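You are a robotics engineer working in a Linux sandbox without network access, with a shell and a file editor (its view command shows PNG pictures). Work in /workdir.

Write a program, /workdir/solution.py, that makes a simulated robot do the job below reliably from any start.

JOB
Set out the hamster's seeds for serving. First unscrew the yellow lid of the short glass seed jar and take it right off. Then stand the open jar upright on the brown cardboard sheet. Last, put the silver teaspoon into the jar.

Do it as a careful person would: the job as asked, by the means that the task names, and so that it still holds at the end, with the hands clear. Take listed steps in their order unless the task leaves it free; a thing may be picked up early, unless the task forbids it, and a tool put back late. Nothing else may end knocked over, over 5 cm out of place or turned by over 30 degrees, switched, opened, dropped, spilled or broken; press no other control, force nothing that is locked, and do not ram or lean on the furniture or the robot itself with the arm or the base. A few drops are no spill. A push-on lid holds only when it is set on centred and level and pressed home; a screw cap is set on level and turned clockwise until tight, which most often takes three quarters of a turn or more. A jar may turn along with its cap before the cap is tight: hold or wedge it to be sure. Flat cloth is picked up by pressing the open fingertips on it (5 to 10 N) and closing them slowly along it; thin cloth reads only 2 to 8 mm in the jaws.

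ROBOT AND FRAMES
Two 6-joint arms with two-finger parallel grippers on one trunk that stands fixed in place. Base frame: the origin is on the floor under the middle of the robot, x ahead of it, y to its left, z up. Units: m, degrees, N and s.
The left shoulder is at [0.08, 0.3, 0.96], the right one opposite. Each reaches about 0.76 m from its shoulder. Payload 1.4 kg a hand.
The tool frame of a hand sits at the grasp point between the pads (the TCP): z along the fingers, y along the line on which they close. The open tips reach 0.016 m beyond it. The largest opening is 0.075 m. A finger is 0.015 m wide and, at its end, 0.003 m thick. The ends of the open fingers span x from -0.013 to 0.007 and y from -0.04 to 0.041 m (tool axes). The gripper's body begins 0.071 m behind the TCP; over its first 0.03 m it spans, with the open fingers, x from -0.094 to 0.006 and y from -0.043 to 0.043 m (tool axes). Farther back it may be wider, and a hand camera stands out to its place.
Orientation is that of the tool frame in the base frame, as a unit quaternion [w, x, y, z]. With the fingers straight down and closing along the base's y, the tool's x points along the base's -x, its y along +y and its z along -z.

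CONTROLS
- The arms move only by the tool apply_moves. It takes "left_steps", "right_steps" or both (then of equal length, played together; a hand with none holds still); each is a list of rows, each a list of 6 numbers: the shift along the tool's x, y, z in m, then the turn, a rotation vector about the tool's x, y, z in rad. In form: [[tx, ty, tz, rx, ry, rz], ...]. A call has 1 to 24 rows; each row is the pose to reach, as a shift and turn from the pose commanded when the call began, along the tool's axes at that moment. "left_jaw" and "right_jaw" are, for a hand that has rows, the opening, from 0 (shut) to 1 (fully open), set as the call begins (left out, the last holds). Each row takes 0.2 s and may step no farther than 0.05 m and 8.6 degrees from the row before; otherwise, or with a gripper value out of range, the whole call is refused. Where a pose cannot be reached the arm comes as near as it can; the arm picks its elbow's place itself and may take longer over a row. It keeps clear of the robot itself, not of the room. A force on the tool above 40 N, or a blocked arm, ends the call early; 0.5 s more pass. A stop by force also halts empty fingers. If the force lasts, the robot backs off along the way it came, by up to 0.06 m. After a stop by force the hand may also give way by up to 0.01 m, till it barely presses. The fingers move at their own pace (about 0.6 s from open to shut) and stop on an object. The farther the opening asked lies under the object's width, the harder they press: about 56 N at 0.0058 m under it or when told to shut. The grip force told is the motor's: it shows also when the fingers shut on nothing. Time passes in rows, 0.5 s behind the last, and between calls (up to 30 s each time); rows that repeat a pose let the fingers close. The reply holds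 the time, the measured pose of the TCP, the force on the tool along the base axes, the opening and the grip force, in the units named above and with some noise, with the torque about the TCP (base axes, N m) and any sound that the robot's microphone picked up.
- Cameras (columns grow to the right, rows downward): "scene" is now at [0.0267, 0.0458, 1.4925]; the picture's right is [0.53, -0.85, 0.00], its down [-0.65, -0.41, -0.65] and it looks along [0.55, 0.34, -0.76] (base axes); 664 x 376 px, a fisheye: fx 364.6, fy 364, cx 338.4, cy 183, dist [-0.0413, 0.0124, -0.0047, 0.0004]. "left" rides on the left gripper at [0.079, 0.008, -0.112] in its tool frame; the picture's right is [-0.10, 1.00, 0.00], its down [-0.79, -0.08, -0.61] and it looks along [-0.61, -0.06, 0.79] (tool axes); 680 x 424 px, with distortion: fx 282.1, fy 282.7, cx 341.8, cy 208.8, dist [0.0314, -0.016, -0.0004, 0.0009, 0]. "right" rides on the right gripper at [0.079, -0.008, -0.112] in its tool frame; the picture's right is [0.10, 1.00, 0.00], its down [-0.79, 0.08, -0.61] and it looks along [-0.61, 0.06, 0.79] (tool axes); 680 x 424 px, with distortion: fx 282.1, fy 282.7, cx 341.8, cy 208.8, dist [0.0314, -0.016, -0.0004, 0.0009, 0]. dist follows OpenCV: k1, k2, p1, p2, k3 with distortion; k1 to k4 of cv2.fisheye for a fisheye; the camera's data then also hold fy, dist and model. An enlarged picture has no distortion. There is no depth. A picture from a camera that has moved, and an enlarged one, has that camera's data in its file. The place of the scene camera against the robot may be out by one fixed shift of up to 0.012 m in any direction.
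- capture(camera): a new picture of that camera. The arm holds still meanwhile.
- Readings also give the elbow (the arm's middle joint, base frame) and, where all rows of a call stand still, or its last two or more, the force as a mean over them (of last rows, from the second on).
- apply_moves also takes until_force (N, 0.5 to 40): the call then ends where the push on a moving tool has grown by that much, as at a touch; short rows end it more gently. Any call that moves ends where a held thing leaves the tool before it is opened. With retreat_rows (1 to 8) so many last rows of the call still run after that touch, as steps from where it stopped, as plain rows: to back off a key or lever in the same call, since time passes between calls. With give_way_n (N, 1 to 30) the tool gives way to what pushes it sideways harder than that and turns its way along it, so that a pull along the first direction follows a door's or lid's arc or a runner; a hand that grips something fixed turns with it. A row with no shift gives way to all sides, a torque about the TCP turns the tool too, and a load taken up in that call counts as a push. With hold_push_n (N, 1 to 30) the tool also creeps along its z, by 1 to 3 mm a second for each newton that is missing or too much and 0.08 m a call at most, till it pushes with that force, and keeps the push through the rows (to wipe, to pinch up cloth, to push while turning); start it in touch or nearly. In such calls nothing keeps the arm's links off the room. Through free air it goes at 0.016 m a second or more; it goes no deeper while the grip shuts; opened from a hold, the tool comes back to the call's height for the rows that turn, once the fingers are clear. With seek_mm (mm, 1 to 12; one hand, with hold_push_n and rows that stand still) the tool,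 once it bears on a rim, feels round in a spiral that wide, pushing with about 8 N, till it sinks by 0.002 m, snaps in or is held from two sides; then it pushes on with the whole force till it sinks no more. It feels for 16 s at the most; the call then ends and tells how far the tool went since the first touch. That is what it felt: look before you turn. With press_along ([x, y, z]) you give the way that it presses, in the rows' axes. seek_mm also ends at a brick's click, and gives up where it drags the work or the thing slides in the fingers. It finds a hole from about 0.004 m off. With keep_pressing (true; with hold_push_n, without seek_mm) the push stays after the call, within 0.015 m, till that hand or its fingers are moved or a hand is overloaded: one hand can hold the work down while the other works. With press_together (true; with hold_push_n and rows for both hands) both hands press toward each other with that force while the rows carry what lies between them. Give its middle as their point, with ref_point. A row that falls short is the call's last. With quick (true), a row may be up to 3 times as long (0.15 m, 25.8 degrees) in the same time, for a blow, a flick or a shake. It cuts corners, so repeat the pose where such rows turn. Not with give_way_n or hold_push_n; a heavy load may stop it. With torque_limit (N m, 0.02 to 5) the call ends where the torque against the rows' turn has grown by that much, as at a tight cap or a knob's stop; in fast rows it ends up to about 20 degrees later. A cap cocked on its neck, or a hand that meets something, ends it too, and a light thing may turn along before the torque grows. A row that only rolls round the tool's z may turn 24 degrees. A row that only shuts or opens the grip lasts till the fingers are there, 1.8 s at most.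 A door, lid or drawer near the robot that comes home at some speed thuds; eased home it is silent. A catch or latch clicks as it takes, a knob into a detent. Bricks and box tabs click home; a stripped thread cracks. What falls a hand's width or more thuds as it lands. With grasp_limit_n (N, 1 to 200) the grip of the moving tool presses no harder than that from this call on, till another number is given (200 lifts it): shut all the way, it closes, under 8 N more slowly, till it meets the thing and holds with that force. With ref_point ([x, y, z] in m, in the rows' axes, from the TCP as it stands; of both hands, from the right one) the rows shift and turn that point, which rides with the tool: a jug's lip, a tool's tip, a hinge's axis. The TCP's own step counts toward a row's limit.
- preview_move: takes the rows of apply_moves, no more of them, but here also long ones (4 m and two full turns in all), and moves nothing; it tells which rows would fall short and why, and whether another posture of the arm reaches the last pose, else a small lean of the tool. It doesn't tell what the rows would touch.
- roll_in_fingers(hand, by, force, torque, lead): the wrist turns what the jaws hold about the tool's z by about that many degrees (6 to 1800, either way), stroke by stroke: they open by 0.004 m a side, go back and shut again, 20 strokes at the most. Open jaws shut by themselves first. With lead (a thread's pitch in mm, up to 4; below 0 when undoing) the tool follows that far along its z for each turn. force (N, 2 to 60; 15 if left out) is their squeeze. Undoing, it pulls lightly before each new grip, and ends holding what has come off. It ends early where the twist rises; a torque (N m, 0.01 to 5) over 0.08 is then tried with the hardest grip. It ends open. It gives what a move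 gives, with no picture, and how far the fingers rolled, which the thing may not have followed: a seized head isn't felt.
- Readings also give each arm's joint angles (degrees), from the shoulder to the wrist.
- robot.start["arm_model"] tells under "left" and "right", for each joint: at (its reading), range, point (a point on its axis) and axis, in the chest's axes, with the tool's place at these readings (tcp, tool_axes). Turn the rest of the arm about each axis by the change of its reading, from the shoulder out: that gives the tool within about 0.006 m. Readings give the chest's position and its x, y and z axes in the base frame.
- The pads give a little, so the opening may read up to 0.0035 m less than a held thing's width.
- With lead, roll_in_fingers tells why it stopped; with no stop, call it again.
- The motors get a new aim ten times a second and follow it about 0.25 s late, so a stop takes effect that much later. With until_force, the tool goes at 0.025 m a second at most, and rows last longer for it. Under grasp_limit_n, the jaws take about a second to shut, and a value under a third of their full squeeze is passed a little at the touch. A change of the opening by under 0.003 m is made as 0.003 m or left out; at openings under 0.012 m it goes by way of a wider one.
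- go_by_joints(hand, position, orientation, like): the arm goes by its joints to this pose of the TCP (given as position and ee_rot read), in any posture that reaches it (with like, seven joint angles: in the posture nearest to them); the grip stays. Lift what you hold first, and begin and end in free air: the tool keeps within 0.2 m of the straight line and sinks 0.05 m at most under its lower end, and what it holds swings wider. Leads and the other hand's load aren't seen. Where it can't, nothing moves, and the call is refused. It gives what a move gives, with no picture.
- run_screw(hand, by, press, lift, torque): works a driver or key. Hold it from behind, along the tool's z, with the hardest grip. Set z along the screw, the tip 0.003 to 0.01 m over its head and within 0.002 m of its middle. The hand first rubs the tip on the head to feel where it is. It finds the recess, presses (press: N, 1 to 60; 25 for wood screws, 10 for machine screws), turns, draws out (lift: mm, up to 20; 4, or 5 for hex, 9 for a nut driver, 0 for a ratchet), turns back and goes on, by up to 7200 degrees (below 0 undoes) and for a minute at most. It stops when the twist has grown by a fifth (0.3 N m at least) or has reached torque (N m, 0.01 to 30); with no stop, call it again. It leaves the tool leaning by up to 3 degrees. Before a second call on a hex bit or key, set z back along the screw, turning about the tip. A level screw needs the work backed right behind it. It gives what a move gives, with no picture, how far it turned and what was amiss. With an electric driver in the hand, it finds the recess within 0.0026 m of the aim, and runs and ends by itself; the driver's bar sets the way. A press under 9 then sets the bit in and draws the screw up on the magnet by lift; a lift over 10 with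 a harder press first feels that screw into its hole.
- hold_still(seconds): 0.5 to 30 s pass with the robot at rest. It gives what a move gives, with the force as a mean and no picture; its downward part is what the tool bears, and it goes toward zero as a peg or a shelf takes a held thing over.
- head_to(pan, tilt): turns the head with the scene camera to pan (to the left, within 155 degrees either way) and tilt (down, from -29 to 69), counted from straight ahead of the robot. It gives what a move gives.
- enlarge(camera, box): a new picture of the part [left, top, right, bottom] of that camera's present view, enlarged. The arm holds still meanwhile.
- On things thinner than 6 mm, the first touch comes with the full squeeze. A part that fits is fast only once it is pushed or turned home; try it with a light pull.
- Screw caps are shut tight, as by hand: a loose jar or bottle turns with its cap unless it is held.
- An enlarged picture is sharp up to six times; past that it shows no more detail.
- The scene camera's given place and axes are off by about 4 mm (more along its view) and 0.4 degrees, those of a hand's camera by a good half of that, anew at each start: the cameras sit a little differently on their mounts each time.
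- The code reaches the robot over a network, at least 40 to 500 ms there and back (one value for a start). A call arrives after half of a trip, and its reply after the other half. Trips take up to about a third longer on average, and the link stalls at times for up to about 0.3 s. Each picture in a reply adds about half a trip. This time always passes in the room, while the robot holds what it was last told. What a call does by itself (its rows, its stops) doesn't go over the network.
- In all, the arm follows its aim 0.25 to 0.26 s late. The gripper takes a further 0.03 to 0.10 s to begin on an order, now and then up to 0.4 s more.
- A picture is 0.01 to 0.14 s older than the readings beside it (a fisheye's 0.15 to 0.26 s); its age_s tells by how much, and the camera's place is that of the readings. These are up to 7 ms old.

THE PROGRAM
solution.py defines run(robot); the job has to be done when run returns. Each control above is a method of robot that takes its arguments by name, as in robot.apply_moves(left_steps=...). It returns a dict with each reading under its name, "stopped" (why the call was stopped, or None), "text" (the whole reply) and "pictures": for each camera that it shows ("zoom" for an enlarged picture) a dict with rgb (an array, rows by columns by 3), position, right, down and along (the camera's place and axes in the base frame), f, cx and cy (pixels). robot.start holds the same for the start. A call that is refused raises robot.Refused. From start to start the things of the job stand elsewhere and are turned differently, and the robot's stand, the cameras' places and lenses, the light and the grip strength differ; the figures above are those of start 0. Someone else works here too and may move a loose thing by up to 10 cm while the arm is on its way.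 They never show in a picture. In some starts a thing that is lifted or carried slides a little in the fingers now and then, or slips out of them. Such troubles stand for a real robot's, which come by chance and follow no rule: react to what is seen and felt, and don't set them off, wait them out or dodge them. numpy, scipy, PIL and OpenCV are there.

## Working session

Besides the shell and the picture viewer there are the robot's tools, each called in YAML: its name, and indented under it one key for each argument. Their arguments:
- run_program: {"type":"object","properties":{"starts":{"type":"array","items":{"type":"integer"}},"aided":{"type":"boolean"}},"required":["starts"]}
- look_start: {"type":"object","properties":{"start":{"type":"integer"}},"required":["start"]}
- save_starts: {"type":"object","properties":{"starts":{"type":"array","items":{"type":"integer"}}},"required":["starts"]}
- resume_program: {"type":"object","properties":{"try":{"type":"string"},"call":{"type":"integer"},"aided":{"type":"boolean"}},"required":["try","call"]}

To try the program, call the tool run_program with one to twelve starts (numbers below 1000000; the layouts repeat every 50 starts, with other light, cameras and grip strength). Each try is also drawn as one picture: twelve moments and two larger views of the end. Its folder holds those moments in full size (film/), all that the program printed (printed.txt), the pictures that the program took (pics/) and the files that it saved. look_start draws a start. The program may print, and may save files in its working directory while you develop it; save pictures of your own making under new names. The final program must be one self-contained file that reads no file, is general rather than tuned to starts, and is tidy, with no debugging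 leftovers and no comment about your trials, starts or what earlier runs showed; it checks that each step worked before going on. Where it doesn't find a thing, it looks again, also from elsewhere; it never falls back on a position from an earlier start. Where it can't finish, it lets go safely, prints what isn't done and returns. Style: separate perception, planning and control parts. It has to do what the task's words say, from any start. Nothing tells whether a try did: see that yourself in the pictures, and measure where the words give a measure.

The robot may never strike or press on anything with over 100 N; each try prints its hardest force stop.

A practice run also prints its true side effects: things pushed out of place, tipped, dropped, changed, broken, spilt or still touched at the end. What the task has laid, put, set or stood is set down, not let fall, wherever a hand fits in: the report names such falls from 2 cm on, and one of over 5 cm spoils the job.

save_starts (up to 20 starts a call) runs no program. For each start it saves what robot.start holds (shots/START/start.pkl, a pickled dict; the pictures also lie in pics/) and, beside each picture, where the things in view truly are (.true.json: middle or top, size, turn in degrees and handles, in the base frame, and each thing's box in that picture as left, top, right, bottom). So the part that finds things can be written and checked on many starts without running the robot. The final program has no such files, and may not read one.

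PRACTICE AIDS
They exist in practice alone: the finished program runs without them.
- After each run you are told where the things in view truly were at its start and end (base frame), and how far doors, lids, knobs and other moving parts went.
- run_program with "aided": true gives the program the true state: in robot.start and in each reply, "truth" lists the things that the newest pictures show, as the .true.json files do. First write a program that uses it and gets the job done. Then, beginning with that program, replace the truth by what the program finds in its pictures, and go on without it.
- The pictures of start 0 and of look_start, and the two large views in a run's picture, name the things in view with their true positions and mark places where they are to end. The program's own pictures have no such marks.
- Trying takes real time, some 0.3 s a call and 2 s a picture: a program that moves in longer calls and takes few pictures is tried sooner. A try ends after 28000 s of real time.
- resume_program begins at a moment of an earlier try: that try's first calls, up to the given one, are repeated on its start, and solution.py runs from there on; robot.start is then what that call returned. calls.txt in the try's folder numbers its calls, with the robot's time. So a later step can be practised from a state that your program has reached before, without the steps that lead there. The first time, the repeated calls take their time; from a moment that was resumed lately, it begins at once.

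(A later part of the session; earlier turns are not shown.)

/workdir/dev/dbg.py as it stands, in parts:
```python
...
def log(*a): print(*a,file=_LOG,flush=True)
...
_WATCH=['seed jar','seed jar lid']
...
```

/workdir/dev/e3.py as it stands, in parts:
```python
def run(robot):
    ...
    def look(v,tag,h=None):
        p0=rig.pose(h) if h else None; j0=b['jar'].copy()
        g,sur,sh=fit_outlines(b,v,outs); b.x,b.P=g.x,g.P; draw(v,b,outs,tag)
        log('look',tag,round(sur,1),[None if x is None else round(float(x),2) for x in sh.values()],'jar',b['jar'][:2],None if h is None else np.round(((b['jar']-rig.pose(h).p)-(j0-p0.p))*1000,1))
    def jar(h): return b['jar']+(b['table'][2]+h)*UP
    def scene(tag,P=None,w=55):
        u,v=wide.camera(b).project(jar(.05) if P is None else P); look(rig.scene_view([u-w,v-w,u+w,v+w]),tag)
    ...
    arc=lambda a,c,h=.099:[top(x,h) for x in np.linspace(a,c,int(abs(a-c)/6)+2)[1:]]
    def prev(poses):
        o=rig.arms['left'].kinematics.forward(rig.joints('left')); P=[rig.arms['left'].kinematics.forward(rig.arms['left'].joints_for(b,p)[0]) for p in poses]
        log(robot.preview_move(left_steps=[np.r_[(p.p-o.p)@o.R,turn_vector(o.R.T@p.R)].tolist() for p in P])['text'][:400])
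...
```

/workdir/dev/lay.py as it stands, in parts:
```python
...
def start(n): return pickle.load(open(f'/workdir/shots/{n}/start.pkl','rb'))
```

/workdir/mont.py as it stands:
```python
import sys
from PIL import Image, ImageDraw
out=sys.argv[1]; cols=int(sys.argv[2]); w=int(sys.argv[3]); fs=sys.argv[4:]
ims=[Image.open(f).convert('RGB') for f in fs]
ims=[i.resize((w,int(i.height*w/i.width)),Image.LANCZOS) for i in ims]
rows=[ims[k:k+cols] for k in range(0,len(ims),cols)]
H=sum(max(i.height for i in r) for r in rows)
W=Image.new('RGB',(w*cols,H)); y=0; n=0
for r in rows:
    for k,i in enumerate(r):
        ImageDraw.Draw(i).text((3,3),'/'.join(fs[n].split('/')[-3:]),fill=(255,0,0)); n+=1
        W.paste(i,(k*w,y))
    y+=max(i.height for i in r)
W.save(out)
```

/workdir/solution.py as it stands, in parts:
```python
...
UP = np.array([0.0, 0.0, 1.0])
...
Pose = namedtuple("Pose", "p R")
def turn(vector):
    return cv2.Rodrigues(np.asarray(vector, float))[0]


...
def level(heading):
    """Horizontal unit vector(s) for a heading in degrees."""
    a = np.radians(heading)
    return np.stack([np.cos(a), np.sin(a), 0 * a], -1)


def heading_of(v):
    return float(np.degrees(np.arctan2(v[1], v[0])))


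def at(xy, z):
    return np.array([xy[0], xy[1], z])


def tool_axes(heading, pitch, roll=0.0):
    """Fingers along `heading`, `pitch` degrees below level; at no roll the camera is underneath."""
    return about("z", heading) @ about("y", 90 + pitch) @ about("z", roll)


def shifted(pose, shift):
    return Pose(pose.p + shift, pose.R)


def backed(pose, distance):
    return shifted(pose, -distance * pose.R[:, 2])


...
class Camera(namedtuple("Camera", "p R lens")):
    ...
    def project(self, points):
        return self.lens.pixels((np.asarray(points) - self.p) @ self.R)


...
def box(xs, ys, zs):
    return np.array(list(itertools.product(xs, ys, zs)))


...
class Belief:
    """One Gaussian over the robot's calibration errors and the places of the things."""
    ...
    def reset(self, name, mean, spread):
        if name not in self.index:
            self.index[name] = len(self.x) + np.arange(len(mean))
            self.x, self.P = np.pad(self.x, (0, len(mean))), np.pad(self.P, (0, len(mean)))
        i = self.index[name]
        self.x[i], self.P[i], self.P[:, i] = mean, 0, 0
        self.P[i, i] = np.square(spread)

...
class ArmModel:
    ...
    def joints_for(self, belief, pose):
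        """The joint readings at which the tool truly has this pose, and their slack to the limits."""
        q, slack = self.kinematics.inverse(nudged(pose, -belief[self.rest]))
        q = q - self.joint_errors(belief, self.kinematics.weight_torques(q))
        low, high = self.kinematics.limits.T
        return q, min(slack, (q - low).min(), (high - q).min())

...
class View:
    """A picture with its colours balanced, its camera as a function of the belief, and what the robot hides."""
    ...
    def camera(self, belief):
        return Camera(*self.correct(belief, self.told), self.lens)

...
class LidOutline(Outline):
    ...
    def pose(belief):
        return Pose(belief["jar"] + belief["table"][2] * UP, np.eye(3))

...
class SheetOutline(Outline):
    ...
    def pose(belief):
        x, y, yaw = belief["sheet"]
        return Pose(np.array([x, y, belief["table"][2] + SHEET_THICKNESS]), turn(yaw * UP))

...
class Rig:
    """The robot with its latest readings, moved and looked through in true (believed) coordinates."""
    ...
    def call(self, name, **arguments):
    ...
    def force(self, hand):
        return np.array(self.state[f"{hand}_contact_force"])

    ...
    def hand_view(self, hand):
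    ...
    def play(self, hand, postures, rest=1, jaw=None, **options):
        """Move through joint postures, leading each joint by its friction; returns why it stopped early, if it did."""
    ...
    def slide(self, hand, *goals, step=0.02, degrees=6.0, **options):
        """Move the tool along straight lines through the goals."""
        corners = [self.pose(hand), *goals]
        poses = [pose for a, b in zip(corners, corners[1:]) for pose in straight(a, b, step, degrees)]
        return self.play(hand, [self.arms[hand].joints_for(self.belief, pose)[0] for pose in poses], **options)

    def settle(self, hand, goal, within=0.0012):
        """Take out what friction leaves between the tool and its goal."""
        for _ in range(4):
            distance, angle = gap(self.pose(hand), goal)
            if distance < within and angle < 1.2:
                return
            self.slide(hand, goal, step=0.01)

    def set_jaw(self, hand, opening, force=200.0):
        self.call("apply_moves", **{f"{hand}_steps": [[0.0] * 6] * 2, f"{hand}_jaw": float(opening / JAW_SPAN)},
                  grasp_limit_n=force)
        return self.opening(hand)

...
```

```bash
cd /workdir && python3 - <<'E'
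s=open('dev/e3.py').read()
i=s.index("    def prev(poses):")
s=s[:i]+'''    A,B=-115,-10
    rig.slide('left',*arc(-70,A))
    for i in range(6):
        rig.settle('left',top(A),.002)
        rig.set_jaw('left',0,200); z0=rig.pose('left').p[2]-b['table'][2]
        rig.slide('left',*[top(a,z0+h) for a,h in zip(np.linspace(A,B,18)[1:],np.linspace(0,.010,18)[1:])])
        P=rig.pose('left'); log('rise in stroke',P.p[2]-b['table'][2]-z0)
        rig.slide('left',shifted(P,.015*UP),step=.005); rise=rig.pose('left').p[2]-P.p[2]; log('RISE',rise)
        if rise>.004: break
        rig.slide('left',top(B),step=.005)
        rig.set_jaw('left',.07); rig.slide('left',*arc(B,A))
    rig.slide('left',shifted(rig.pose('left'),.025*UP),step=.005); rig.hand_view('left')
    L=Pose(np.array([.40,.0,.75+.017]),tool_axes(-40,44))
    rig.slide('left',Pose(at(L.p,.89),tool_axes(-40,35)),shifted(L,.03*UP)); rig.hand_view('left')
    for k in range(7): rig.slide('left',shifted(L,(.012-.004*k)*UP),step=.004)
    rig.set_jaw('left',.075); rig.slide('left',shifted(rig.pose('left'),.05*UP)); rig.hand_view('left')
    rig.set_jaw('right',.075); P=rig.pose('right'); rig.slide('right',shifted(P,-.07*level(68)),step=.01); rig.hand_view('right')
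    rig.slide('right',shifted(rig.pose('right'),.13*UP),Pose(np.array([.35,-.33,.95]),tool_axes(0,80)),step=.03)
    scene('open'); 
    hd=-60; R=tool_axes(hd,40)
    tj=[t for t in rig.state['truth'] if t['name']=='seed jar'][0]['centre']; b.reset('jar',[tj[0]-.003,tj[1]-.002,0],[.001,.001,.0003])
    rig.slide('left',backed(Pose(grip().p+[0,0,.06],tool_axes(hd,55)),.14),step=.03); rig.hand_view('left')
    for d in(.085,.05):
        rig.slide('left',backed(grip(),d)); rig.hand_view('left')
    rig.slide('left',grip(),step=.01); rig.settle('left',grip()); rig.hand_view('left')
    rig.set_jaw('left',0,40); P=rig.pose('left')
    G=Pose(at(b['sheet'],P.p[2]+.004),tool_axes(-5,40))
    rig.slide('left',shifted(P,.035*UP),step=.005); rig.settle('left',shifted(P,.035*UP),.003)
    rig.slide('left',shifted(G,.03*UP),step=.015); rig.hand_view('left')
    for k in range(5): rig.slide('left',shifted(G,(.012-.005*k)*UP),step=.004)
    rig.set_jaw('left',.075); P=rig.pose('left'); b.reset('jar',[*(P.p+.003*level(-5))[:2],0],[.01,.01,.0003])
    rig.slide('left',backed(P,.07)); rig.hand_view('left')
    # spoon
    _WATCH[:]=['seed jar','teaspoon']
    sp=np.array(T['teaspoon']['centre'])+[-.003,-.002,0]; yaw=T['teaspoon']['yaw']
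    G=Pose(at(sp,.75+.017)-.045*level(yaw),tool_axes(yaw+180,62))
    rig.slide('left',shifted(rig.pose('left'),.1*UP),shifted(G,.14*UP),step=.03,jaw=.04); rig.hand_view('left')
    rig.slide('left',shifted(G,.06*UP)); look(rig.hand_view('left'),'sp')
    rig.slide('left',shifted(G,.02*UP)); rig.hand_view('left')
    for k in range(5): rig.slide('left',shifted(G,(.004-.004*k)*UP),step=.004)
    rig.set_jaw('left',0,200); rig.hand_view('left'); P=rig.pose('left')
    s=P.R.T@level(yaw)
    rig.slide('left',shifted(P,.05*UP),step=.01); rig.hand_view('left'); scene('spoon',P.p+.04*UP,50)
    best=None
    for lean in (0,10,20,30):
        for az in range(0,360,30) if lean else [0]:
            d=-np.cos(np.radians(lean))*UP+np.sin(np.radians(lean))*level(az)
            R0=Rotation.align_vectors([d],[s])[0].as_matrix()
            for spin in range(0,360,10):
                R=turn(d*np.radians(spin))@R0
                way=[Pose(jar(.10)-(.115+e)*d,R) for e in (.03,0,-.05)]
                sl=min(rig.arms['left'].joints_for(b,w)[1] for w in way)
                if sl>4 and (best is None or min(sl,15)-lean>best[0]): best=(min(sl,15)-lean,lean,az,R,d)
    log(best); _,_,_,R,d=best
    W=lambda e:Pose(jar(.102)-(.115+e)*d,R)
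    q0=rig.arms['left'].joints_for(b,shifted(P,.17*UP))[0]; rig.slide('left',shifted(P,.17*UP))
    q1=rig.arms['left'].joints_for(b,W(.04))[0]
    rig.play('left',list(np.linspace(q0,q1,int(np.abs(q1-q0).max()/3)+2)[1:])); rig.hand_view('left'); scene('over',jar(.12),60)
    rig.slide('left',W(.01)); rig.hand_view('left'); scene('over',jar(.12),60)
    for e in np.arange(-.01,-.1,-.01):
        rig.slide('left',W(e),step=.005); 
        if rig.force('left')[2]>9: break
    rig.hand_view('left'); scene('in',jar(.12),60)
    rig.set_jaw('left',.02); scene('loose',jar(.12),60); rig.set_jaw('left',.06); scene('loose',jar(.12),60)
    rig.slide('left',backed(rig.pose('left'),.08)); rig.hand_view('left'); scene('end',jar(.12),60)
'''
open('dev/e4.py','w').write(s)
E
cat src/a_*.py src/b_*.py src/c_*.py src/e_*.py dev/dbg.py dev/e4.py > solution.py
```

```text
(no output)
```

run_program:
  starts: [12]
  aided: true

```text
start 12: the program ran to its end; ended at 220 s after 170 calls; force stops 0; side effects: none; picture: runs/008_start12/film.png
truly, at the start (base frame, m): seed jar middle [0.574, -0.046, 0.799], turned -92.0 degrees; cardboard offcut middle [0.482, 0.267, 0.752], turned 82.0 degrees; teaspoon middle [0.495, 0.092, 0.757], turned -169.0 degrees; seed jar lid middle [0.574, -0.046, 0.844], turned -92.0 degrees; lantern switch middle [0.712, 0.27, 0.798], turned to -11.0 degrees (shut -11.0, open 11.0); speed dial middle [0.712, 0.363, 0.802], turned to 0.0 degrees (shut -120.0, open 120.0); water dish middle [0.7, 0.18, 0.765], turned -90.0 degrees; lap reset button middle [0.764, 0.284, 0.814], slid to -0.0 (shut 0.0, open 0.002); sponge middle [0.7, 0.07, 0.766]
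truly, at the end (base frame, m): seed jar middle [0.481, 0.274, 0.803], turned -41.0 degrees; cardboard offcut middle [0.482, 0.267, 0.752], turned 82.0 degrees; teaspoon middle [0.485, 0.265, 0.835], turned 115.0 degrees; direction lever middle [0.704, 0.311, 0.814], turned to -24.0 degrees (shut -24.0, open 24.0); speed dial middle [0.712, 0.363, 0.802], turned to 0.0 degrees (shut -120.0, open 120.0); lantern switch middle [0.712, 0.27, 0.798], turned to -11.0 degrees (shut -11.0, open 11.0); belt switch middle [0.712, 0.418, 0.798], turned to -11.0 degrees (shut -11.0, open 11.0); water dish middle [0.7, 0.18, 0.765], turned -90.0 degrees; lap reset button middle [0.764, 0.284, 0.814], slid to -0.0 (shut 0.0, open 0.002); seed jar lid middle [0.403, 0.004, 0.757], turned -169.0 degrees; sponge middle [0.7, 0.07, 0.766]; dusting brush middle [0.88, 0.352, 0.831], turned -91.0 degrees
truly, parts that move: lantern switch turns from -11 (shut) to 11 (open) degrees: -11 at the start, -11 to -11 on the way, -11 at the end; speed dial turns from -120 (shut) to 120 (open) degrees: 0 at the start, 0 to 0 on the way, 0 at the end; lap reset button slides from 0 (shut) to 2 (open) mm: -0 at the start, -0 to -0 on the way, -0 at the end; direction lever turns from -24 (shut) to 24 (open) degrees: -24 at the start, -24 to -24 on the way, -24 at the end; belt switch turns from -11 (shut) to 11 (open) degrees: -11 at the start, -11 to -11 on the way, -11 at the end; spray bottle trigger turns from 0 (shut) to 20 (open) degrees: -0 at the start, -0 to -0 on the way, -0 at the end
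```

```bash
cd /workdir && grep -n "RISE\|rise in" runs/008_start12/log.txt; cut -c1-210 runs/008_start12/log.txt | sed -n '/RISE 0.00[4-9]/,$p' | sed 's/  */ /g'; ls runs/008_start12/pics | grep png | tail -32 | tr '\n' ' '
```

```text
63:rise in stroke 0.0017758124125316632
65:RISE 0.002505377739579928
73:rise in stroke 0.0029161111124017536
75:RISE 0.0014966195230240453
86:rise in stroke 0.015196009595135007
88:RISE 0.008898145645583222
RISE 0.008898145645583222
 #83 116.8s left=7 p[463.5 -87.1 894.9] h-10 F[ 0 0 -3] Tz-0.02 w53.8/57 jar[462 -81 800]y-91t2 lid[460 -84 899]y-136t5 
 #85 119.9s left=12 p[398.2 -2. 800.7] h-40 F[-4 3 3] Tz0.01 w53.8/57 jar[463 -81 800]y-91t2 lid[395 1 804]y-166t10 
 #87 122.0s left=7 p[401.3 0.3 778.7] h-40 F[ 2 -1 1] Tz0.02 w53.8/57 jar[463 -81 800]y-91t2 lid[398 4 782]y-166t10 
 #88 122.9s left=2 p[401.3 0.2 774.3] h-40 F[0 1 1] Tz0.01 w53.8/57 jar[463 -81 800]y-91t2 lid[399 5 778]y-166t10 
 #89 123.9s left=2 p[401.5 -0.3 771.3] h-40 F[0 0 2] Tz0.02 w53.8/56 jar[463 -81 800]y-91t2 lid[399 4 775]y-166t10 
 #90 125.0s left=3 p[401.1 -0.9 767.5] h-40 F[0 0 2] Tz-0.03 w53.8/57 jar[463 -81 800]y-91t2 lid[399 3 771]y-166t10 
 #91 126.2s left=3 p[401.7 -1.4 764.8] h-40 F[-3 3 2] Tz-0.05 w53.8/57 jar[463 -81 800]y-91t2 lid[400 4 768]y-166t10 
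 #92 127.4s left=3 p[402.5 -0.7 762.9] h-40 F[-5 4 6] Tz-0.03 w53.8/57 jar[463 -81 800]y-91t2 lid[400 4 767]y-166t10 
 #93 128.9s left=4 p[401.6 -1.4 762.1] h-40 F[-5 6 14] Tz-0.28 w53.8/57 jar[463 -81 800]y-91t2 lid[400 4 766]y-166t9 
 #94 130.5s left=2 left_jaw=1.0 gl=200.0 p[403.2 -0.5 763.7] h-40 F[-1 0 1] Tz0.03 w74.9/0 jar[463 -81 800]y-91t2 lid[403 4 757]y-169t0 
 #95 131.9s left=4 p[402.5 -0.8 801.4] h-40 F[ 0 1 -2] Tz0.0 w74.9/0 jar[463 -82 800]y-91t2 lid[403 4 757]y-169t0 
 #97 133.1s right=2 right_jaw=1.0 gl=200.0 p[459.3 -92.4 772.2] h68 F[ 0 -1 -2] Tz0.03 w74.9/0 jar[462 -83 799]y-92t0 lid[403 4 757]y-169t0 
 #98 135.3s right=8 p[ 431.5 -157.9 769.9] h68 F[ 1 1 -3] Tz-0.04 w74.9/0 jar[462 -83 799]y-92t0 lid[403 4 757]y-169t0 
 #100 140.6s right=23 p[ 352.2 -331.6 950.6] h0 F[-3 2 -1] Tz-0.02 w74.9/0 jar[462 -83 799]y-92t0 lid[403 4 757]y-169t0 
look open 0.4 [0.05, None, 0.77] jar [ 0.4648 -0.0893] None
 #102 142.7s left=7 p[417.4 -14. 975. ] h-60 F[-5 3 -2] Tz0.02 w74.9/0 jar[462 -83 799]y-92t0 lid[403 4 757]y-169t0 
 #104 144.8s left=7 p[421.2 -26.8 854.2] h-61 F[-1 0 2] Tz0.0 w74.9/0 jar[462 -83 799]y-92t0 lid[403 4 757]y-169t0 
 #106 146.0s left=3 p[440.9 -48. 836. ] h-60 F[-3 4 2] Tz-0.08 w74.9/0 jar[462 -83 799]y-92t0 lid[403 4 757]y-169t0 
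 #108 148.1s left=7 p[458.6 -84.5 803.2] h-60 F[-3 3 1] Tz-0.06 w74.9/0 jar[462 -83 799]y-92t0 lid[403 4 757]y-169t0 
 #109 149.0s left=2 p[459.4 -82.4 802.7] h-60 F[ 2 -1 0] Tz0.0 w74.9/0 jar[462 -83 799]y-92t0 lid[403 4 757]y-169t0 
 #110 150.0s left=2 p[458.1 -81.5 800.9] h-60 F[ 2 -3 0] Tz0.0 w74.9/0 jar[462 -83 799]y-92t0 lid[403 4 757]y-169t0 
 #111 150.9s left=2 p[456.3 -83. 801.2] h-60 F[ 2 -2 -2] Tz0.0 w74.9/0 jar[462 -83 799]y-92t0 lid[403 4 757]y-169t0 
 #112 151.9s left=2 p[456.6 -83.3 801.6] h-60 F[-1 2 -2] Tz0.0 w74.9/0 jar[462 -83 799]y-92t0 lid[403 4 757]y-169t0 
 #114 153.8s left=2 left_jaw=0.0 gl=40 p[457.2 -82.9 802.1] h-60 F[0 1 0] Tz-0.01 w65.5/34 jar[461 -83 799]y-92t1 lid[403 4 757]y-169t0 
 #115 156.2s left=9 p[448.1 -76. 820.8] h-60 F[ 1 0 -5] Tz0.03 w65.5/34 jar[451 -76 817]y-92t3 lid[403 4 757]y-169t0 
 #116 157.4s left=3 p[455.5 -80.6 833.6] h-60 F[ 0 0 -4] Tz-0.03 w65.5/34 jar[457 -82 830]y-92t1 lid[403 4 757]y-169t0 
 #117 158.3s left=2 p[457.6 -83.6 837.2] h-60 F[ 4 -3 -3] Tz-0.01 w65.5/34 jar[460 -84 833]y-92t1 lid[403 4 757]y-169t0 
 #118 163.7s left=24 p[480. 256.1 829.7] h-5 F[ 2 -1 -3] Tz0.01 w65.5/34 jar[481 258 827]y-38t3 lid[403 4 757]y-169t0 
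 #119 164.4s left=1 p[480.1 256.2 829.7] h-5 F[ 3 -1 -4] Tz0.02 w65.5/34 jar[481 258 827]y-38t3 lid[403 4 757]y-169t0 
 #121 166.1s left=5 p[480. 264.5 817.8] h-5 F[ 0 -1 1] Tz0.01 w65.5/34 jar[481 266 816]y-38t1 lid[403 4 757]y-169t0 
 #122 167.3s left=3 p[479.6 264.6 812.4] h-5 F[2 0 1] Tz0.0 w65.5/34 jar[481 266 811]y-38t1 lid[403 4 757]y-169t0 
 #123 168.4s left=3 p[479.9 266.2 806.7] h-5 F[0 0 1] Tz0.02 w65.5/34 jar[481 268 805]y-38t1 lid[403 4 757]y-169t0 
 #124 169.4s left=2 p[481.9 265. 804.9] h-5 F[0 0 1] Tz0.0 w65.5/34 jar[483 268 804]y-38t1 lid[403 4 757]y-169t0 
 #125 170.6s left=3 p[484.8 265.1 804.4] h-5 F[-1 0 2] Tz0.02 w65.5/34 jar[486 267 803]y-37t1 lid[403 4 757]y-169t0 
 #126 172.1s left=2 left_jaw=1.0 gl=200.0 p[484.7 264.9 804.5] h-5 F[0 0 0] Tz0.01 w74.9/0 jar[487 267 803]y-37t0 lid[403 4 757]y-169t0 
 #127 173.7s left=5 p[438.6 270.2 853.1] h-5 F[ 4 0 -2] Tz-0.03 w74.9/0 jar[487 267 803]y-37t0 lid[403 4 757]y-169t0 
 #129 176.8s left=12 left_jaw=0.53 p[534.7 98.2 907. ] h11 F[-6 4 -1] Tz0.03 w40.0/0 jar[487 267 803]y-37t0 oon[495 92 757]y-169t0 
 #131 178.6s left=6 p[535.5 98.6 825.4] h11 F[0 0 2] Tz0.02 w40.0/0 jar[487 267 803]y-37t0 oon[495 92 757]y-169t0 
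look sp 1.1 [None, 0.71, None] jar [0.4877 0.2646] None
 #133 179.9s left=3 p[535.7 98.7 784.5] h11 F[-1 -1 1] Tz0.02 w40.0/0 jar[487 267 803]y-37t0 oon[495 92 757]y-169t0 
 #135 181.6s left=5 p[535.7 98.1 769.7] h11 F[ 1 -1 2] Tz0.0 w40.0/0 jar[487 267 803]y-37t0 oon[495 92 757]y-169t0 
 #136 182.6s left=2 p[534.6 98.7 765.1] h11 F[0 0 2] Tz0.03 w40.0/0 jar[487 267 803]y-37t0 oon[495 92 757]y-169t0 
 #137 183.5s left=2 p[536.6 98.1 761.9] h11 F[0 0 2] Tz0.03 w40.0/0 jar[487 267 803]y-37t0 oon[495 92 757]y-169t0 
 #138 184.5s left=2 p[536.8 98.6 761.5] h11 F[ 0 -1 4] Tz0.07 w40.0/0 jar[487 267 803]y-37t0 oon[495 92 757]y-169t0 
 #139 185.6s left=3 p[536. 96.8 761.5] h11 F[-6 4 6] Tz0.01 w39.8/0 jar[487 267 803]y-37t0 oon[495 92 757]y-169t0 
 #140 186.8s left=2 left_jaw=0.0 gl=200 p[537.6 96.6 761.2] h11 F[-4 2 5] Tz0.0 w7.5/57 jar[487 267 803]y-37t0 oon[495 91 757]y-170t6 
 #142 188.9s left=7 p[533. 98.4 793.2] h11 F[ 0 1 -2] Tz-0.03 w7.5/57 jar[487 267 803]y-37t0 oon[490 94 789]y-170t6 
look spoon 0.0 [None, None, None] jar [0.4877 0.2646] None
(np.float64(-16.988832540941516), 30, 120, array([[ 0.04 , 0.8105, 0.5844],
 [ 0.0535, 0.5823, -0.8112],
 [-0.9978, 0.0637, -0.02 ]]), array([-0.25 , 0.433, -0.866]))
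 #145 192.8s left=8 p[536.9 97.9 928.4] h11 F[ 0 0 -2] Tz0.0 w7.5/57 jar[487 267 803]y-37t0 oon[493 92 923]y-170t6 
 #146 198.2s left=24 p[591.8 144.4 950.4] h-32 F[ 6 -1 0] Tz0.03 w7.5/57 jar[487 267 803]y-37t0 oon[559 151 923]y162t45 
 #147 201.7s left=15 p[524.5 195.7 988.3] h-55 F[3 0 0] Tz-0.01 w7.5/57 jar[487 267 803]y-37t0 oon[516 210 951]y116t59 
look over 2.4 [0.47, 0.81, None] jar [0.4858 0.2647] None
 #150 203.2s left=3 p[515.1 210.5 961.8] h-55 F[2 0 2] Tz0.04 w7.5/58 jar[487 267 803]y-37t0 oon[507 225 925]y115t59 
look over 0.4 [0.45, 0.83, None] jar [0.4858 0.2647] None
 #153 205.2s left=6 p[510.6 218.3 940.4] h-55 F[ 1 -1 2] Tz0.08 w7.5/57 jar[487 267 803]y-37t0 oon[502 233 903]y116t59 
 #154 206.6s left=4 p[507.6 222.2 931.5] h-55 F[ 0 -1 2] Tz0.05 w7.5/58 jar[487 267 803]y-37t0 oon[499 237 894]y117t59 
 #155 207.9s left=4 p[506. 227.9 922.5] h-55 F[ 1 -1 0] Tz0.03 w7.5/57 jar[487 267 803]y-37t0 oon[497 242 885]y116t59 
 #156 209.1s left=3 p[503. 231.7 913.1] h-55 F[ 0 -1 0] Tz0.07 w7.5/56 jar[487 267 803]y-37t0 oon[494 246 876]y117t59 
 #157 210.3s left=3 p[500.5 236.4 903.8] h-55 F[0 0 3] Tz0.05 w7.5/57 jar[487 267 803]y-37t0 oon[491 250 867]y118t59 
 #158 211.4s left=3 p[498.5 240.2 896.4] h-54 F[0 0 2] Tz0.02 w7.5/57 jar[487 267 803]y-37t0 oon[490 254 859]y117t59 
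 #159 212.6s left=3 p[496.6 244.2 889.9] h-55 F[ 0 -2 2] Tz0.02 w7.5/57 jar[485 269 803]y-39t0 oon[488 258 853]y116t59 
 #160 213.9s left=4 p[494.6 249. 880.3] h-55 F[ 1 -2 1] Tz0.05 w7.5/57 jar[482 272 803]y-41t0 oon[486 262 843]y116t59 
 #161 215.5s left=4 p[492.3 252.5 872. ] h-55 F[ 1 -1 3] Tz0.01 w7.5/57 jar[481 274 803]y-41t0 oon[484 265 834]y115t61 
look in 0.4 [0.04, 0.76, None] jar [0.4858 0.2646] None
 #164 216.7s left=2 left_jaw=0.27 gl=200.0 p[489.5 252.3 866.8] h-55 F[ 0 -2 1] Tz-0.04 w19.5/0 jar[481 274 803]y-41t0 oon[485 265 835]y115t60 
look loose 0.3 [0.06, 0.86, None] jar [0.4858 0.2645] None
 #166 218.1s left=2 left_jaw=0.8 gl=200.0 p[489.1 253.7 865.7] h-55 F[ 0 -2 2] Tz0.03 w59.5/0 jar[481 274 803]y-41t0 oon[485 265 835]y115t60 
look loose 0.2 [0.0, 0.98, None] jar [0.4858 0.2645] None
 #168 219.8s left=5 p[443.3 320.1 865.2] h-55 F[ 2 1 -3] Tz0.08 w59.5/0 jar[481 274 803]y-41t0 oon[485 265 835]y115t60 
look end 0.2 [0.03, 0.92, None] jar [0.4858 0.2644] None
051_zoom.png 053_left.png 056_left.png 058_left.png 065_left.png 102_left.png 104_left.png 116_left.png 119_right.png 122_zoom.png 124_left.png 126_left.png 128_left.png 135_left.png 144_left.png 153_left.png 155_left.png 157_left.png 159_left.png 167_left.png 169_left.png 170_zoom.png 175_left.png 176_zoom.png 178_left.png 179_zoom.png 190_left.png 191_zoom.png 193_zoom.png 195_zoom.png 197_left.png 198_zoom.png 
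```

```bash
cd /workdir && P=runs/008_start12/pics; python3 mont.py /tmp/m.png 4 400 $P/122_zoom.png $P/126_left.png $P/128_left.png $P/153_left.png $P/157_left.png $P/159_left.png $P/167_left.png $P/169_left.png $P/170_zoom.png $P/178_left.png $P/179_zoom.png $P/191_zoom.png $P/197_left.png $P/198_zoom.png $P/144_left.png $P/104_left.png
```

```text
(no output)
```

View /tmp/m.png

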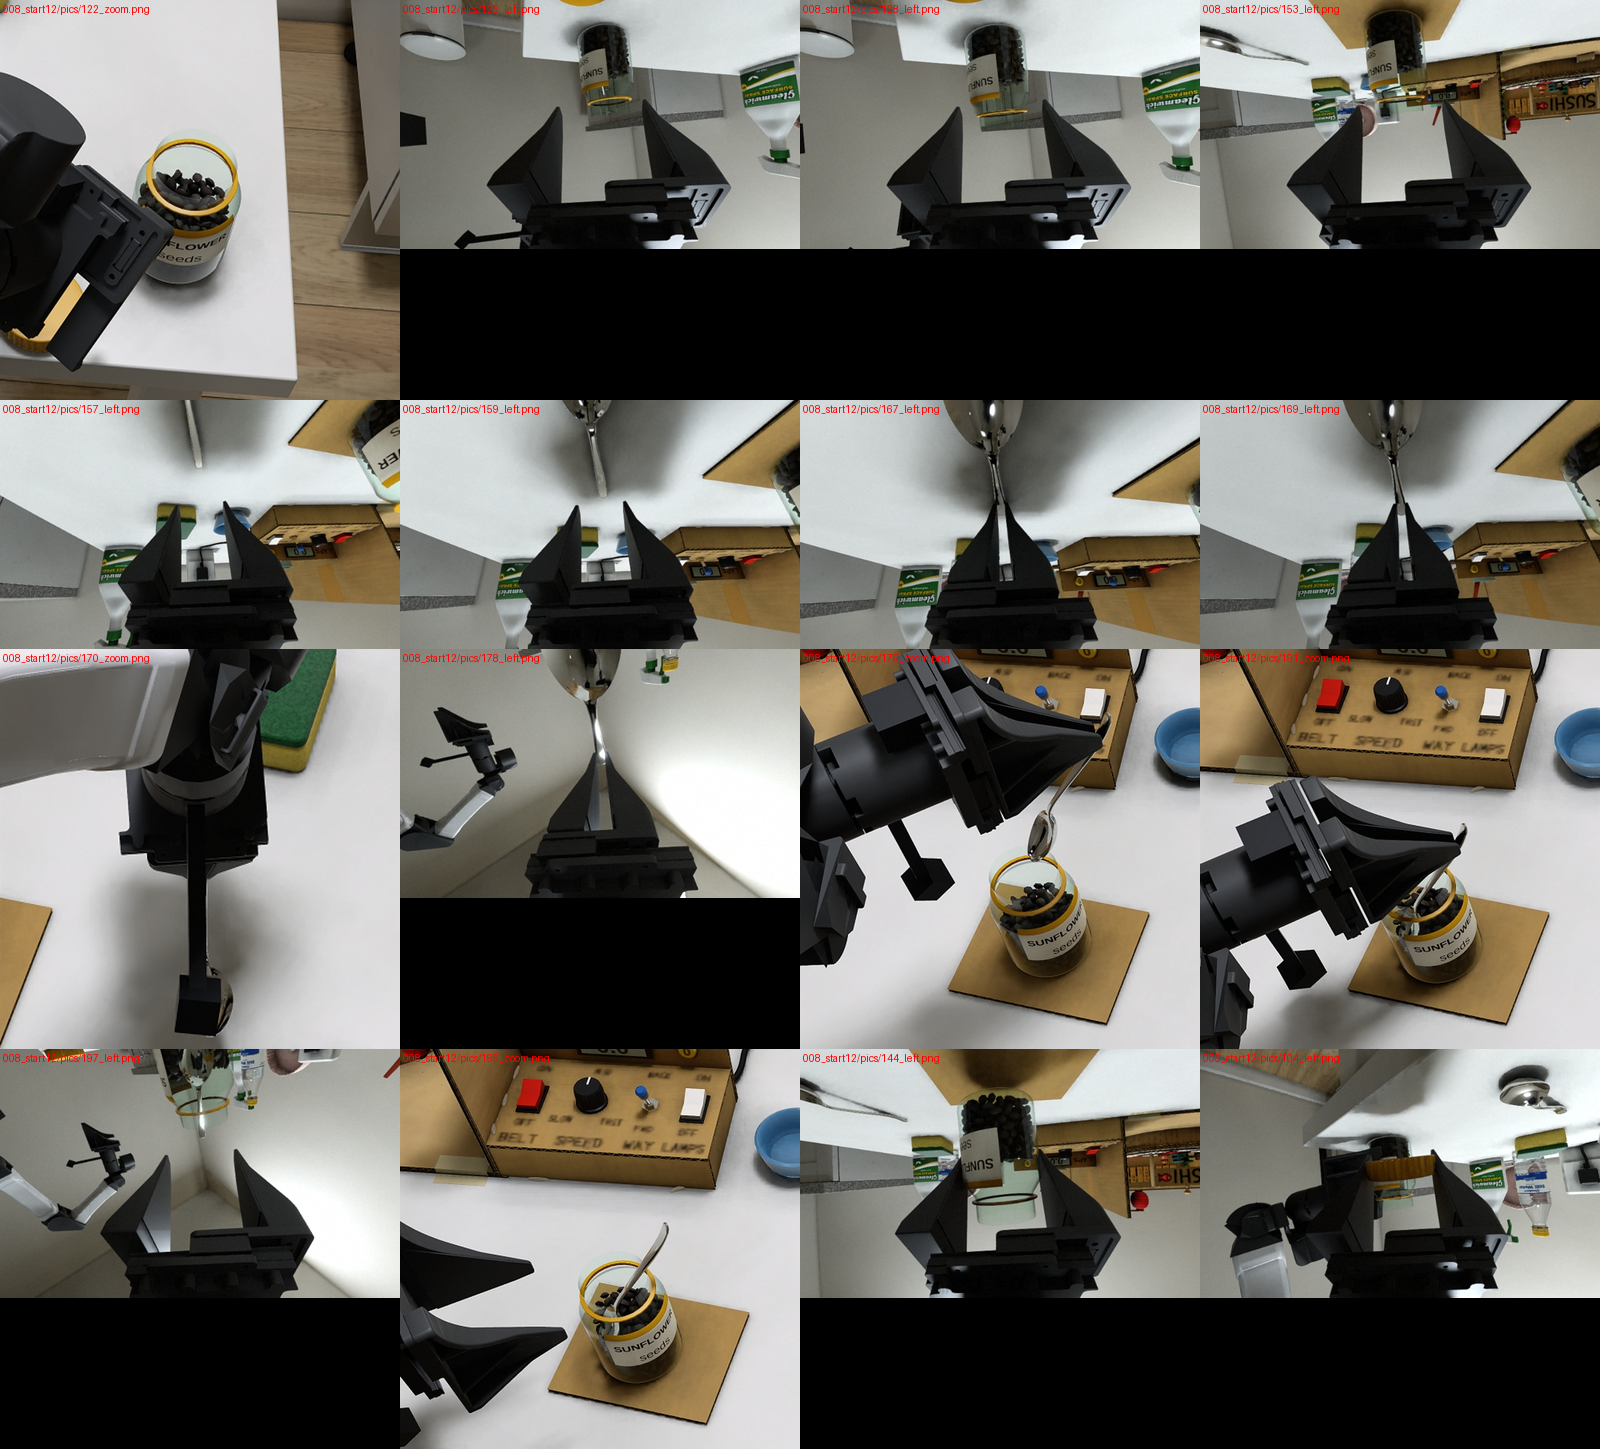

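```bash
cd /workdir && ls runs/008_start12/pics | head -8; cat > dev/e5.py <<'E'
def run(robot):
    b=Belief(); rig=Rig(robot,b); T={t['name']:t for t in robot.start['truth']}
    b.reset('scene',np.zeros(6),[.006]*3+[.005]*3)
    rec={'start':robot.start}
    rig.slide('left',Pose(np.array([.27,.42,.95]),tool_axes(0,90)),step=.03)
    rig.slide('right',Pose(np.array([.27,-.40,.95]),tool_axes(0,90)),step=.03)
    rig.call('head_to',pan=5,tilt=57); rec['state']=rig.state
    r=robot.capture(camera='scene'); rec['wide']=r['pictures']['scene']; T.update({t['name']:t for t in r['truth']}); rec['truth']=T
    cam=View(rec['wide'],lambda b,t:t,[]).camera(b)
    px=cam.project(box((.3,.8),(-.28,.4),(.75,))); lo,hi=px.min(0),px.max(0); log(lo,hi)
    rec['all']=robot.enlarge(camera='scene',box=[int(v) for v in (*lo,*hi)])['pictures']['zoom']
    u,v=cam.project(T['teaspoon']['centre']); rec['spoon']=robot.enlarge(camera='scene',box=[int(x) for x in (u-50,v-50,u+50,v+50)])['pictures']['zoom']
    sp=np.array(T['teaspoon']['centre']); h='left' if sp[1]>0 else 'right'; hd=heading_of(sp-rig.arms[h].kinematics.base)
    rec['hand']=[]
    for pitch,back,up in((60,.12,.06),(55,.06,.06)):
        rig.slide(h,shifted(backed(Pose(sp,tool_axes(hd,pitch)),back),up*UP),step=.03)
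        rec['hand'].append((h,rig.state,robot.capture(camera=h)['pictures'][h]))
    _pk.dump(rec,open('rec.pkl','wb'))
E
cat src/a_*.py src/b_*.py src/c_*.py src/e_*.py dev/dbg.py dev/e5.py > solution.py
```

```text
000_left.json
000_left.png
000_right.json
000_right.png
000_scene.json
000_scene.png
003_scene.json
003_scene.png
```

run_program:
  starts: [4,11,19,20,26,27]
  aided: true

```text
start 4: the program ran to its end; ended at 16 s after 10 calls; force stops 0; side effects: none; picture: runs/009_start4/film.png
truly, at the start (base frame, m): seed jar middle [0.492, -0.077, 0.799], turned 94.0 degrees; cardboard offcut middle [0.504, 0.111, 0.752], turned 126.0 degrees; teaspoon middle [0.642, -0.047, 0.757], turned -156.0 degrees; seed jar lid middle [0.492, -0.077, 0.844], turned 94.0 degrees; direction lever middle [0.754, 0.311, 0.814], turned to -24.0 degrees (shut -24.0, open 24.0); lantern switch middle [0.762, 0.27, 0.798], turned to -11.0 degrees (shut -11.0, open 11.0); speed dial middle [0.762, 0.363, 0.802], turned to 0.0 degrees (shut -120.0, open 120.0); water dish middle [0.75, 0.18, 0.765], turned -90.0 degrees; lap reset button middle [0.814, 0.284, 0.814], slid to -0.0 (shut 0.0, open 0.002); sponge middle [0.75, 0.07, 0.766]
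truly, at the end (base frame, m): seed jar middle [0.492, -0.077, 0.799], turned 94.0 degrees; cardboard offcut middle [0.504, 0.111, 0.752], turned 126.0 degrees; teaspoon middle [0.642, -0.047, 0.757], turned -156.0 degrees; seed jar lid middle [0.492, -0.077, 0.844], turned 94.0 degrees; sponge middle [0.75, 0.07, 0.766]; water bottle middle [0.88, 0.04, 0.856], turned -90.0 degrees; lid middle [0.88, 0.04, 0.96], turned -90.0 degrees; water dish middle [0.75, 0.18, 0.765], turned -90.0 degrees; spray bottle middle [0.96, -0.08, 0.885], turned -90.0 degrees; lantern switch middle [0.762, 0.27, 0.798], turned to -11.0 degrees (shut -11.0, open 11.0); direction lever middle [0.754, 0.311, 0.814], turned to -24.0 degrees (shut -24.0, open 24.0); lap reset button middle [0.814, 0.284, 0.814], slid to -0.0 (shut 0.0, open 0.002); belt switch box cord middle [0.92, 0.208, 0.76]; belt switch box plug middle [0.997, 0.145, 0.835], turned -90.0 degrees
truly, parts that move: direction lever turns from -24 (shut) to 24 (open) degrees: -24 at the start, -24 to -24 on the way, -24 at the end; lantern switch turns from -11 (shut) to 11 (open) degrees: -11 at the start, -11 to -11 on the way, -11 at the end; speed dial turns from -120 (shut) to 120 (open) degrees: 0 at the start, 0 to 0 on the way, 0 at the end; lap reset button slides from 0 (shut) to 2 (open) mm: -0 at the start, -0 to -0 on the way, -0 at the end

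start 11: the program ran to its end; ended at 13 s after 10 calls; force stops 0; side effects: none; picture: runs/009_start11/film.png
truly, at the start (base frame, m): seed jar middle [0.487, -0.029, 0.799], turned -83.0 degrees; cardboard offcut middle [0.432, 0.252, 0.752], turned -5.0 degrees; teaspoon middle [0.476, 0.056, 0.757], turned 16.0 degrees; seed jar lid middle [0.487, -0.029, 0.844], turned -83.0 degrees; direction lever middle [0.704, 0.311, 0.814], turned to -24.0 degrees (shut -24.0, open 24.0); lantern switch middle [0.712, 0.27, 0.798], turned to -11.0 degrees (shut -11.0, open 11.0); speed dial middle [0.712, 0.363, 0.802], turned to 0.0 degrees (shut -120.0, open 120.0); water dish middle [0.7, 0.18, 0.765], turned -90.0 degrees; lap reset button middle [0.764, 0.284, 0.814], slid to -0.0 (shut 0.0, open 0.002); sponge middle [0.7, 0.07, 0.766]
truly, at the end (base frame, m): seed jar middle [0.487, -0.029, 0.799], turned -83.0 degrees; cardboard offcut middle [0.432, 0.252, 0.752], turned -5.0 degrees; teaspoon middle [0.476, 0.056, 0.757], turned 16.0 degrees; seed jar lid middle [0.487, -0.029, 0.844], turned -83.0 degrees; sponge middle [0.7, 0.07, 0.766]; water dish middle [0.7, 0.18, 0.765], turned -90.0 degrees; lantern switch middle [0.712, 0.27, 0.798], turned to -11.0 degrees (shut -11.0, open 11.0); direction lever middle [0.704, 0.311, 0.814], turned to -24.0 degrees (shut -24.0, open 24.0); water bottle middle [0.83, 0.04, 0.856], turned -90.0 degrees; lap reset button middle [0.764, 0.284, 0.814], slid to -0.0 (shut 0.0, open 0.002); lid middle [0.83, 0.04, 0.96], turned -90.0 degrees; speed dial middle [0.712, 0.363, 0.802], turned to 0.0 degrees (shut -120.0, open 120.0); belt switch middle [0.712, 0.418, 0.798], turned to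 -11.0 degrees (shut -11.0, open 11.0)
truly, parts that move: direction lever turns from -24 (shut) to 24 (open) degrees: -24 at the start, -24 to -24 on the way, -24 at the end; lantern switch turns from -11 (shut) to 11 (open) degrees: -11 at the start, -11 to -11 on the way, -11 at the end; speed dial turns from -120 (shut) to 120 (open) degrees: 0 at the start, 0 to 0 on the way, 0 at the end; lap reset button slides from 0 (shut) to 2 (open) mm: -0 at the start, -0 to -0 on the way, -0 at the end; belt switch turns from -11 (shut) to 11 (open) degrees: -11 at the start, -11 to -11 on the way, -11 at the end

start 19: the program ran to its end; ended at 11 s after 10 calls; force stops 0; side effects: none; picture: runs/009_start19/film.png
truly, at the start (base frame, m): seed jar middle [0.541, -0.115, 0.799], turned 128.0 degrees; cardboard offcut middle [0.569, 0.222, 0.752], turned -56.0 degrees; teaspoon middle [0.437, 0.055, 0.757], turned -95.0 degrees; seed jar lid middle [0.541, -0.115, 0.844], turned 128.0 degrees; direction lever middle [0.704, 0.261, 0.814], turned to -24.0 degrees (shut -24.0, open 24.0); speed dial middle [0.712, 0.313, 0.802], turned to 0.0 degrees (shut -120.0, open 120.0); lantern switch middle [0.712, 0.22, 0.798], turned to -11.0 degrees (shut -11.0, open 11.0); water dish middle [0.7, 0.13, 0.765], turned -90.0 degrees; lap reset button middle [0.764, 0.234, 0.814], slid to -0.0 (shut 0.0, open 0.002); sponge middle [0.7, 0.02, 0.766]
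truly, at the end (base frame, m): seed jar middle [0.541, -0.115, 0.799], turned 128.0 degrees; cardboard offcut middle [0.569, 0.222, 0.752], turned -56.0 degrees; teaspoon middle [0.437, 0.055, 0.757], turned -95.0 degrees; seed jar lid middle [0.541, -0.115, 0.844], turned 128.0 degrees; sponge middle [0.7, 0.02, 0.766]; water dish middle [0.7, 0.13, 0.765], turned -90.0 degrees; lantern switch middle [0.712, 0.22, 0.798], turned to -11.0 degrees (shut -11.0, open 11.0); direction lever middle [0.704, 0.261, 0.814], turned to -24.0 degrees (shut -24.0, open 24.0); lap reset button middle [0.764, 0.234, 0.814], slid to -0.0 (shut 0.0, open 0.002); speed dial middle [0.712, 0.313, 0.802], turned to 0.0 degrees (shut -120.0, open 120.0); water bottle middle [0.83, -0.01, 0.856], turned -90.0 degrees; lid middle [0.83, -0.01, 0.96], turned -90.0 degrees
truly, parts that move: direction lever turns from -24 (shut) to 24 (open) degrees: -24 at the start, -24 to -24 on the way, -24 at the end; speed dial turns from -120 (shut) to 120 (open) degrees: 0 at the start, 0 to 0 on the way, 0 at the end; lantern switch turns from -11 (shut) to 11 (open) degrees: -11 at the start, -11 to -11 on the way, -11 at the end; lap reset button slides from 0 (shut) to 2 (open) mm: -0 at the start, -0 to -0 on the way, -0 at the end

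start 20: the program ran to its end; ended at 12 s after 10 calls; force stops 0; side effects: none; picture: runs/009_start20/film.png
truly, at the start (base frame, m): seed jar middle [0.531, -0.108, 0.799], turned 13.0 degrees; cardboard offcut middle [0.619, 0.277, 0.752], turned 46.0 degrees; teaspoon middle [0.671, -0.064, 0.757], turned -115.0 degrees; seed jar lid middle [0.531, -0.108, 0.844], turned 13.0 degrees; direction lever middle [0.754, 0.311, 0.814], turned to -24.0 degrees (shut -24.0, open 24.0); lantern switch middle [0.762, 0.27, 0.798], turned to -11.0 degrees (shut -11.0, open 11.0); speed dial middle [0.762, 0.363, 0.802], turned to 0.0 degrees (shut -120.0, open 120.0); water dish middle [0.75, 0.18, 0.765], turned -90.0 degrees; belt switch middle [0.762, 0.418, 0.798], turned to -11.0 degrees (shut -11.0, open 11.0); lap reset button middle [0.814, 0.284, 0.814], slid to -0.0 (shut 0.0, open 0.002); sponge middle [0.75, 0.07, 0.766]
truly, at the end (base frame, m): seed jar middle [0.531, -0.108, 0.799], turned 13.0 degrees; cardboard offcut middle [0.619, 0.277, 0.752], turned 46.0 degrees; teaspoon middle [0.671, -0.064, 0.757], turned -115.0 degrees; seed jar lid middle [0.531, -0.108, 0.844], turned 13.0 degrees; lid middle [0.88, 0.04, 0.96], turned -90.0 degrees; sponge middle [0.75, 0.07, 0.766]; water bottle middle [0.88, 0.04, 0.856], turned -90.0 degrees; spray bottle middle [0.96, -0.08, 0.885], turned -90.0 degrees; water dish middle [0.75, 0.18, 0.765], turned -90.0 degrees; lantern switch middle [0.762, 0.27, 0.798], turned to -11.0 degrees (shut -11.0, open 11.0); lap reset button middle [0.814, 0.284, 0.814], slid to -0.0 (shut 0.0, open 0.002); belt switch box plug middle [0.997, 0.145, 0.835], turned -90.0 degrees; direction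 lever middle [0.754, 0.311, 0.814], turned to -24.0 degrees (shut -24.0, open 24.0); belt switch box cord middle [0.92, 0.208, 0.76]
truly, parts that move: direction lever turns from -24 (shut) to 24 (open) degrees: -24 at the start, -24 to -24 on the way, -24 at the end; lantern switch turns from -11 (shut) to 11 (open) degrees: -11 at the start, -11 to -11 on the way, -11 at the end; speed dial turns from -120 (shut) to 120 (open) degrees: 0 at the start, 0 to 0 on the way, 0 at the end; belt switch turns from -11 (shut) to 11 (open) degrees: -11 at the start, -11 to -11 on the way, -11 at the end; lap reset button slides from 0 (shut) to 2 (open) mm: -0 at the start, -0 to -0 on the way, -0 at the end; spray bottle trigger turns from 0 (shut) to 20 (open) degrees: -0 at the start, -0 to -0 on the way, -0 at the end

start 26: the program ran to its end; ended at 11 s after 10 calls; force stops 0; side effects: none; picture: runs/009_start26/film.png
truly, at the start (base frame, m): seed jar middle [0.644, -0.083, 0.799], turned 47.0 degrees; cardboard offcut middle [0.542, 0.144, 0.752], turned 7.0 degrees; teaspoon middle [0.482, 0.007, 0.757], turned -100.0 degrees; seed jar lid middle [0.644, -0.083, 0.844], turned 47.0 degrees; direction lever middle [0.754, 0.261, 0.814], turned to -24.0 degrees (shut -24.0, open 24.0); speed dial middle [0.762, 0.313, 0.802], turned to 0.0 degrees (shut -120.0, open 120.0); belt switch middle [0.762, 0.368, 0.798], turned to -11.0 degrees (shut -11.0, open 11.0); lantern switch middle [0.762, 0.22, 0.798], turned to -11.0 degrees (shut -11.0, open 11.0); water dish middle [0.75, 0.13, 0.765], turned -90.0 degrees; lap reset button middle [0.814, 0.234, 0.814], slid to -0.0 (shut 0.0, open 0.002)
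truly, at the end (base frame, m): seed jar middle [0.644, -0.083, 0.799], turned 47.0 degrees; cardboard offcut middle [0.542, 0.144, 0.752], turned 7.0 degrees; teaspoon middle [0.482, 0.007, 0.757], turned -100.0 degrees; seed jar lid middle [0.644, -0.083, 0.844], turned 47.0 degrees; sponge middle [0.75, 0.02, 0.766]; water dish middle [0.75, 0.13, 0.765], turned -90.0 degrees; lantern switch middle [0.762, 0.22, 0.798], turned to -11.0 degrees (shut -11.0, open 11.0); direction lever middle [0.754, 0.261, 0.814], turned to -24.0 degrees (shut -24.0, open 24.0); lap reset button middle [0.814, 0.234, 0.814], slid to -0.0 (shut 0.0, open 0.002); water bottle middle [0.88, -0.01, 0.856], turned -90.0 degrees; lid middle [0.88, -0.01, 0.96], turned -90.0 degrees; speed dial middle [0.762, 0.313, 0.802], turned to 0.0 degrees (shut -120.0, open 120.0)
truly, parts that move: direction lever turns from -24 (shut) to 24 (open) degrees: -24 at the start, -24 to -24 on the way, -24 at the end; speed dial turns from -120 (shut) to 120 (open) degrees: 0 at the start, 0 to 0 on the way, 0 at the end; belt switch turns from -11 (shut) to 11 (open) degrees: -11 at the start, -11 to -11 on the way, -11 at the end; lantern switch turns from -11 (shut) to 11 (open) degrees: -11 at the start, -11 to -11 on the way, -11 at the end; lap reset button slides from 0 (shut) to 2 (open) mm: -0 at the start, -0 to -0 on the way, -0 at the end

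start 27: the program ran to its end; ended at 10 s after 10 calls; force stops 0; side effects: none; picture: runs/009_start27/film.png
truly, at the start (base frame, m): seed jar middle [0.529, -0.156, 0.799], turned -55.0 degrees; cardboard offcut middle [0.5, 0.105, 0.752], turned 18.0 degrees; teaspoon middle [0.396, -0.164, 0.757], turned 68.0 degrees; seed jar lid middle [0.529, -0.156, 0.844], turned -55.0 degrees; belt switch middle [0.662, 0.318, 0.798], turned to -11.0 degrees (shut -11.0, open 11.0); speed dial middle [0.662, 0.263, 0.802], turned to 0.0 degrees (shut -120.0, open 120.0); direction lever middle [0.654, 0.211, 0.814], turned to -24.0 degrees (shut -24.0, open 24.0); lantern switch middle [0.662, 0.17, 0.798], turned to -11.0 degrees (shut -11.0, open 11.0); lap reset button middle [0.714, 0.184, 0.814], slid to -0.0 (shut 0.0, open 0.002); water dish middle [0.65, 0.08, 0.765], turned -90.0 degrees; sponge middle [0.65, -0.03, 0.766]; cardboard mini crate middle [0.704, 0.58, 0.763], turned -54.0 degrees; dusting brush middle [0.83, 0.252, 0.831], turned -91.0 degrees
truly, at the end (base frame, m): seed jar middle [0.529, -0.156, 0.799], turned -55.0 degrees; cardboard offcut middle [0.5, 0.105, 0.752], turned 18.0 degrees; teaspoon middle [0.396, -0.164, 0.757], turned 68.0 degrees; seed jar lid middle [0.529, -0.156, 0.844], turned -55.0 degrees; sponge middle [0.65, -0.03, 0.766]; water dish middle [0.65, 0.08, 0.765], turned -90.0 degrees; water bottle middle [0.78, -0.06, 0.856], turned -90.0 degrees; belt switch middle [0.662, 0.318, 0.798], turned to -11.0 degrees (shut -11.0, open 11.0); lid middle [0.78, -0.06, 0.96], turned -90.0 degrees
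truly, parts that move: belt switch turns from -11 (shut) to 11 (open) degrees: -11 at the start, -11 to -11 on the way, -11 at the end; speed dial turns from -120 (shut) to 120 (open) degrees: 0 at the start, 0 to 0 on the way, 0 at the end; direction lever turns from -24 (shut) to 24 (open) degrees: -24 at the start, -24 to -24 on the way, -24 at the end; lantern switch turns from -11 (shut) to 11 (open) degrees: -11 at the start, -11 to -11 on the way, -11 at the end; lap reset button slides from 0 (shut) to 2 (open) mm: -0 at the start, -0 to -0 on the way, -0 at the end
```

```bash
cd /workdir && cat runs/009_start4/log.txt | grep -v "#"; F=""; for s in 4 11 19 20 26 27; do F="$F $(ls runs/009_start$s/pics/*zoom.png | head -1)"; done; python3 mont.py /tmp/m.png 3 520 $F;  F=""; for s in 4 11 19 20 26 27; do F="$F $(ls runs/009_start$s/pics/*zoom.png | tail -1)"; done; python3 mont.py /tmp/m2.png 3 480 $F
```

```text
[180.1293  94.3003] [477.6464 271.201 ]
```

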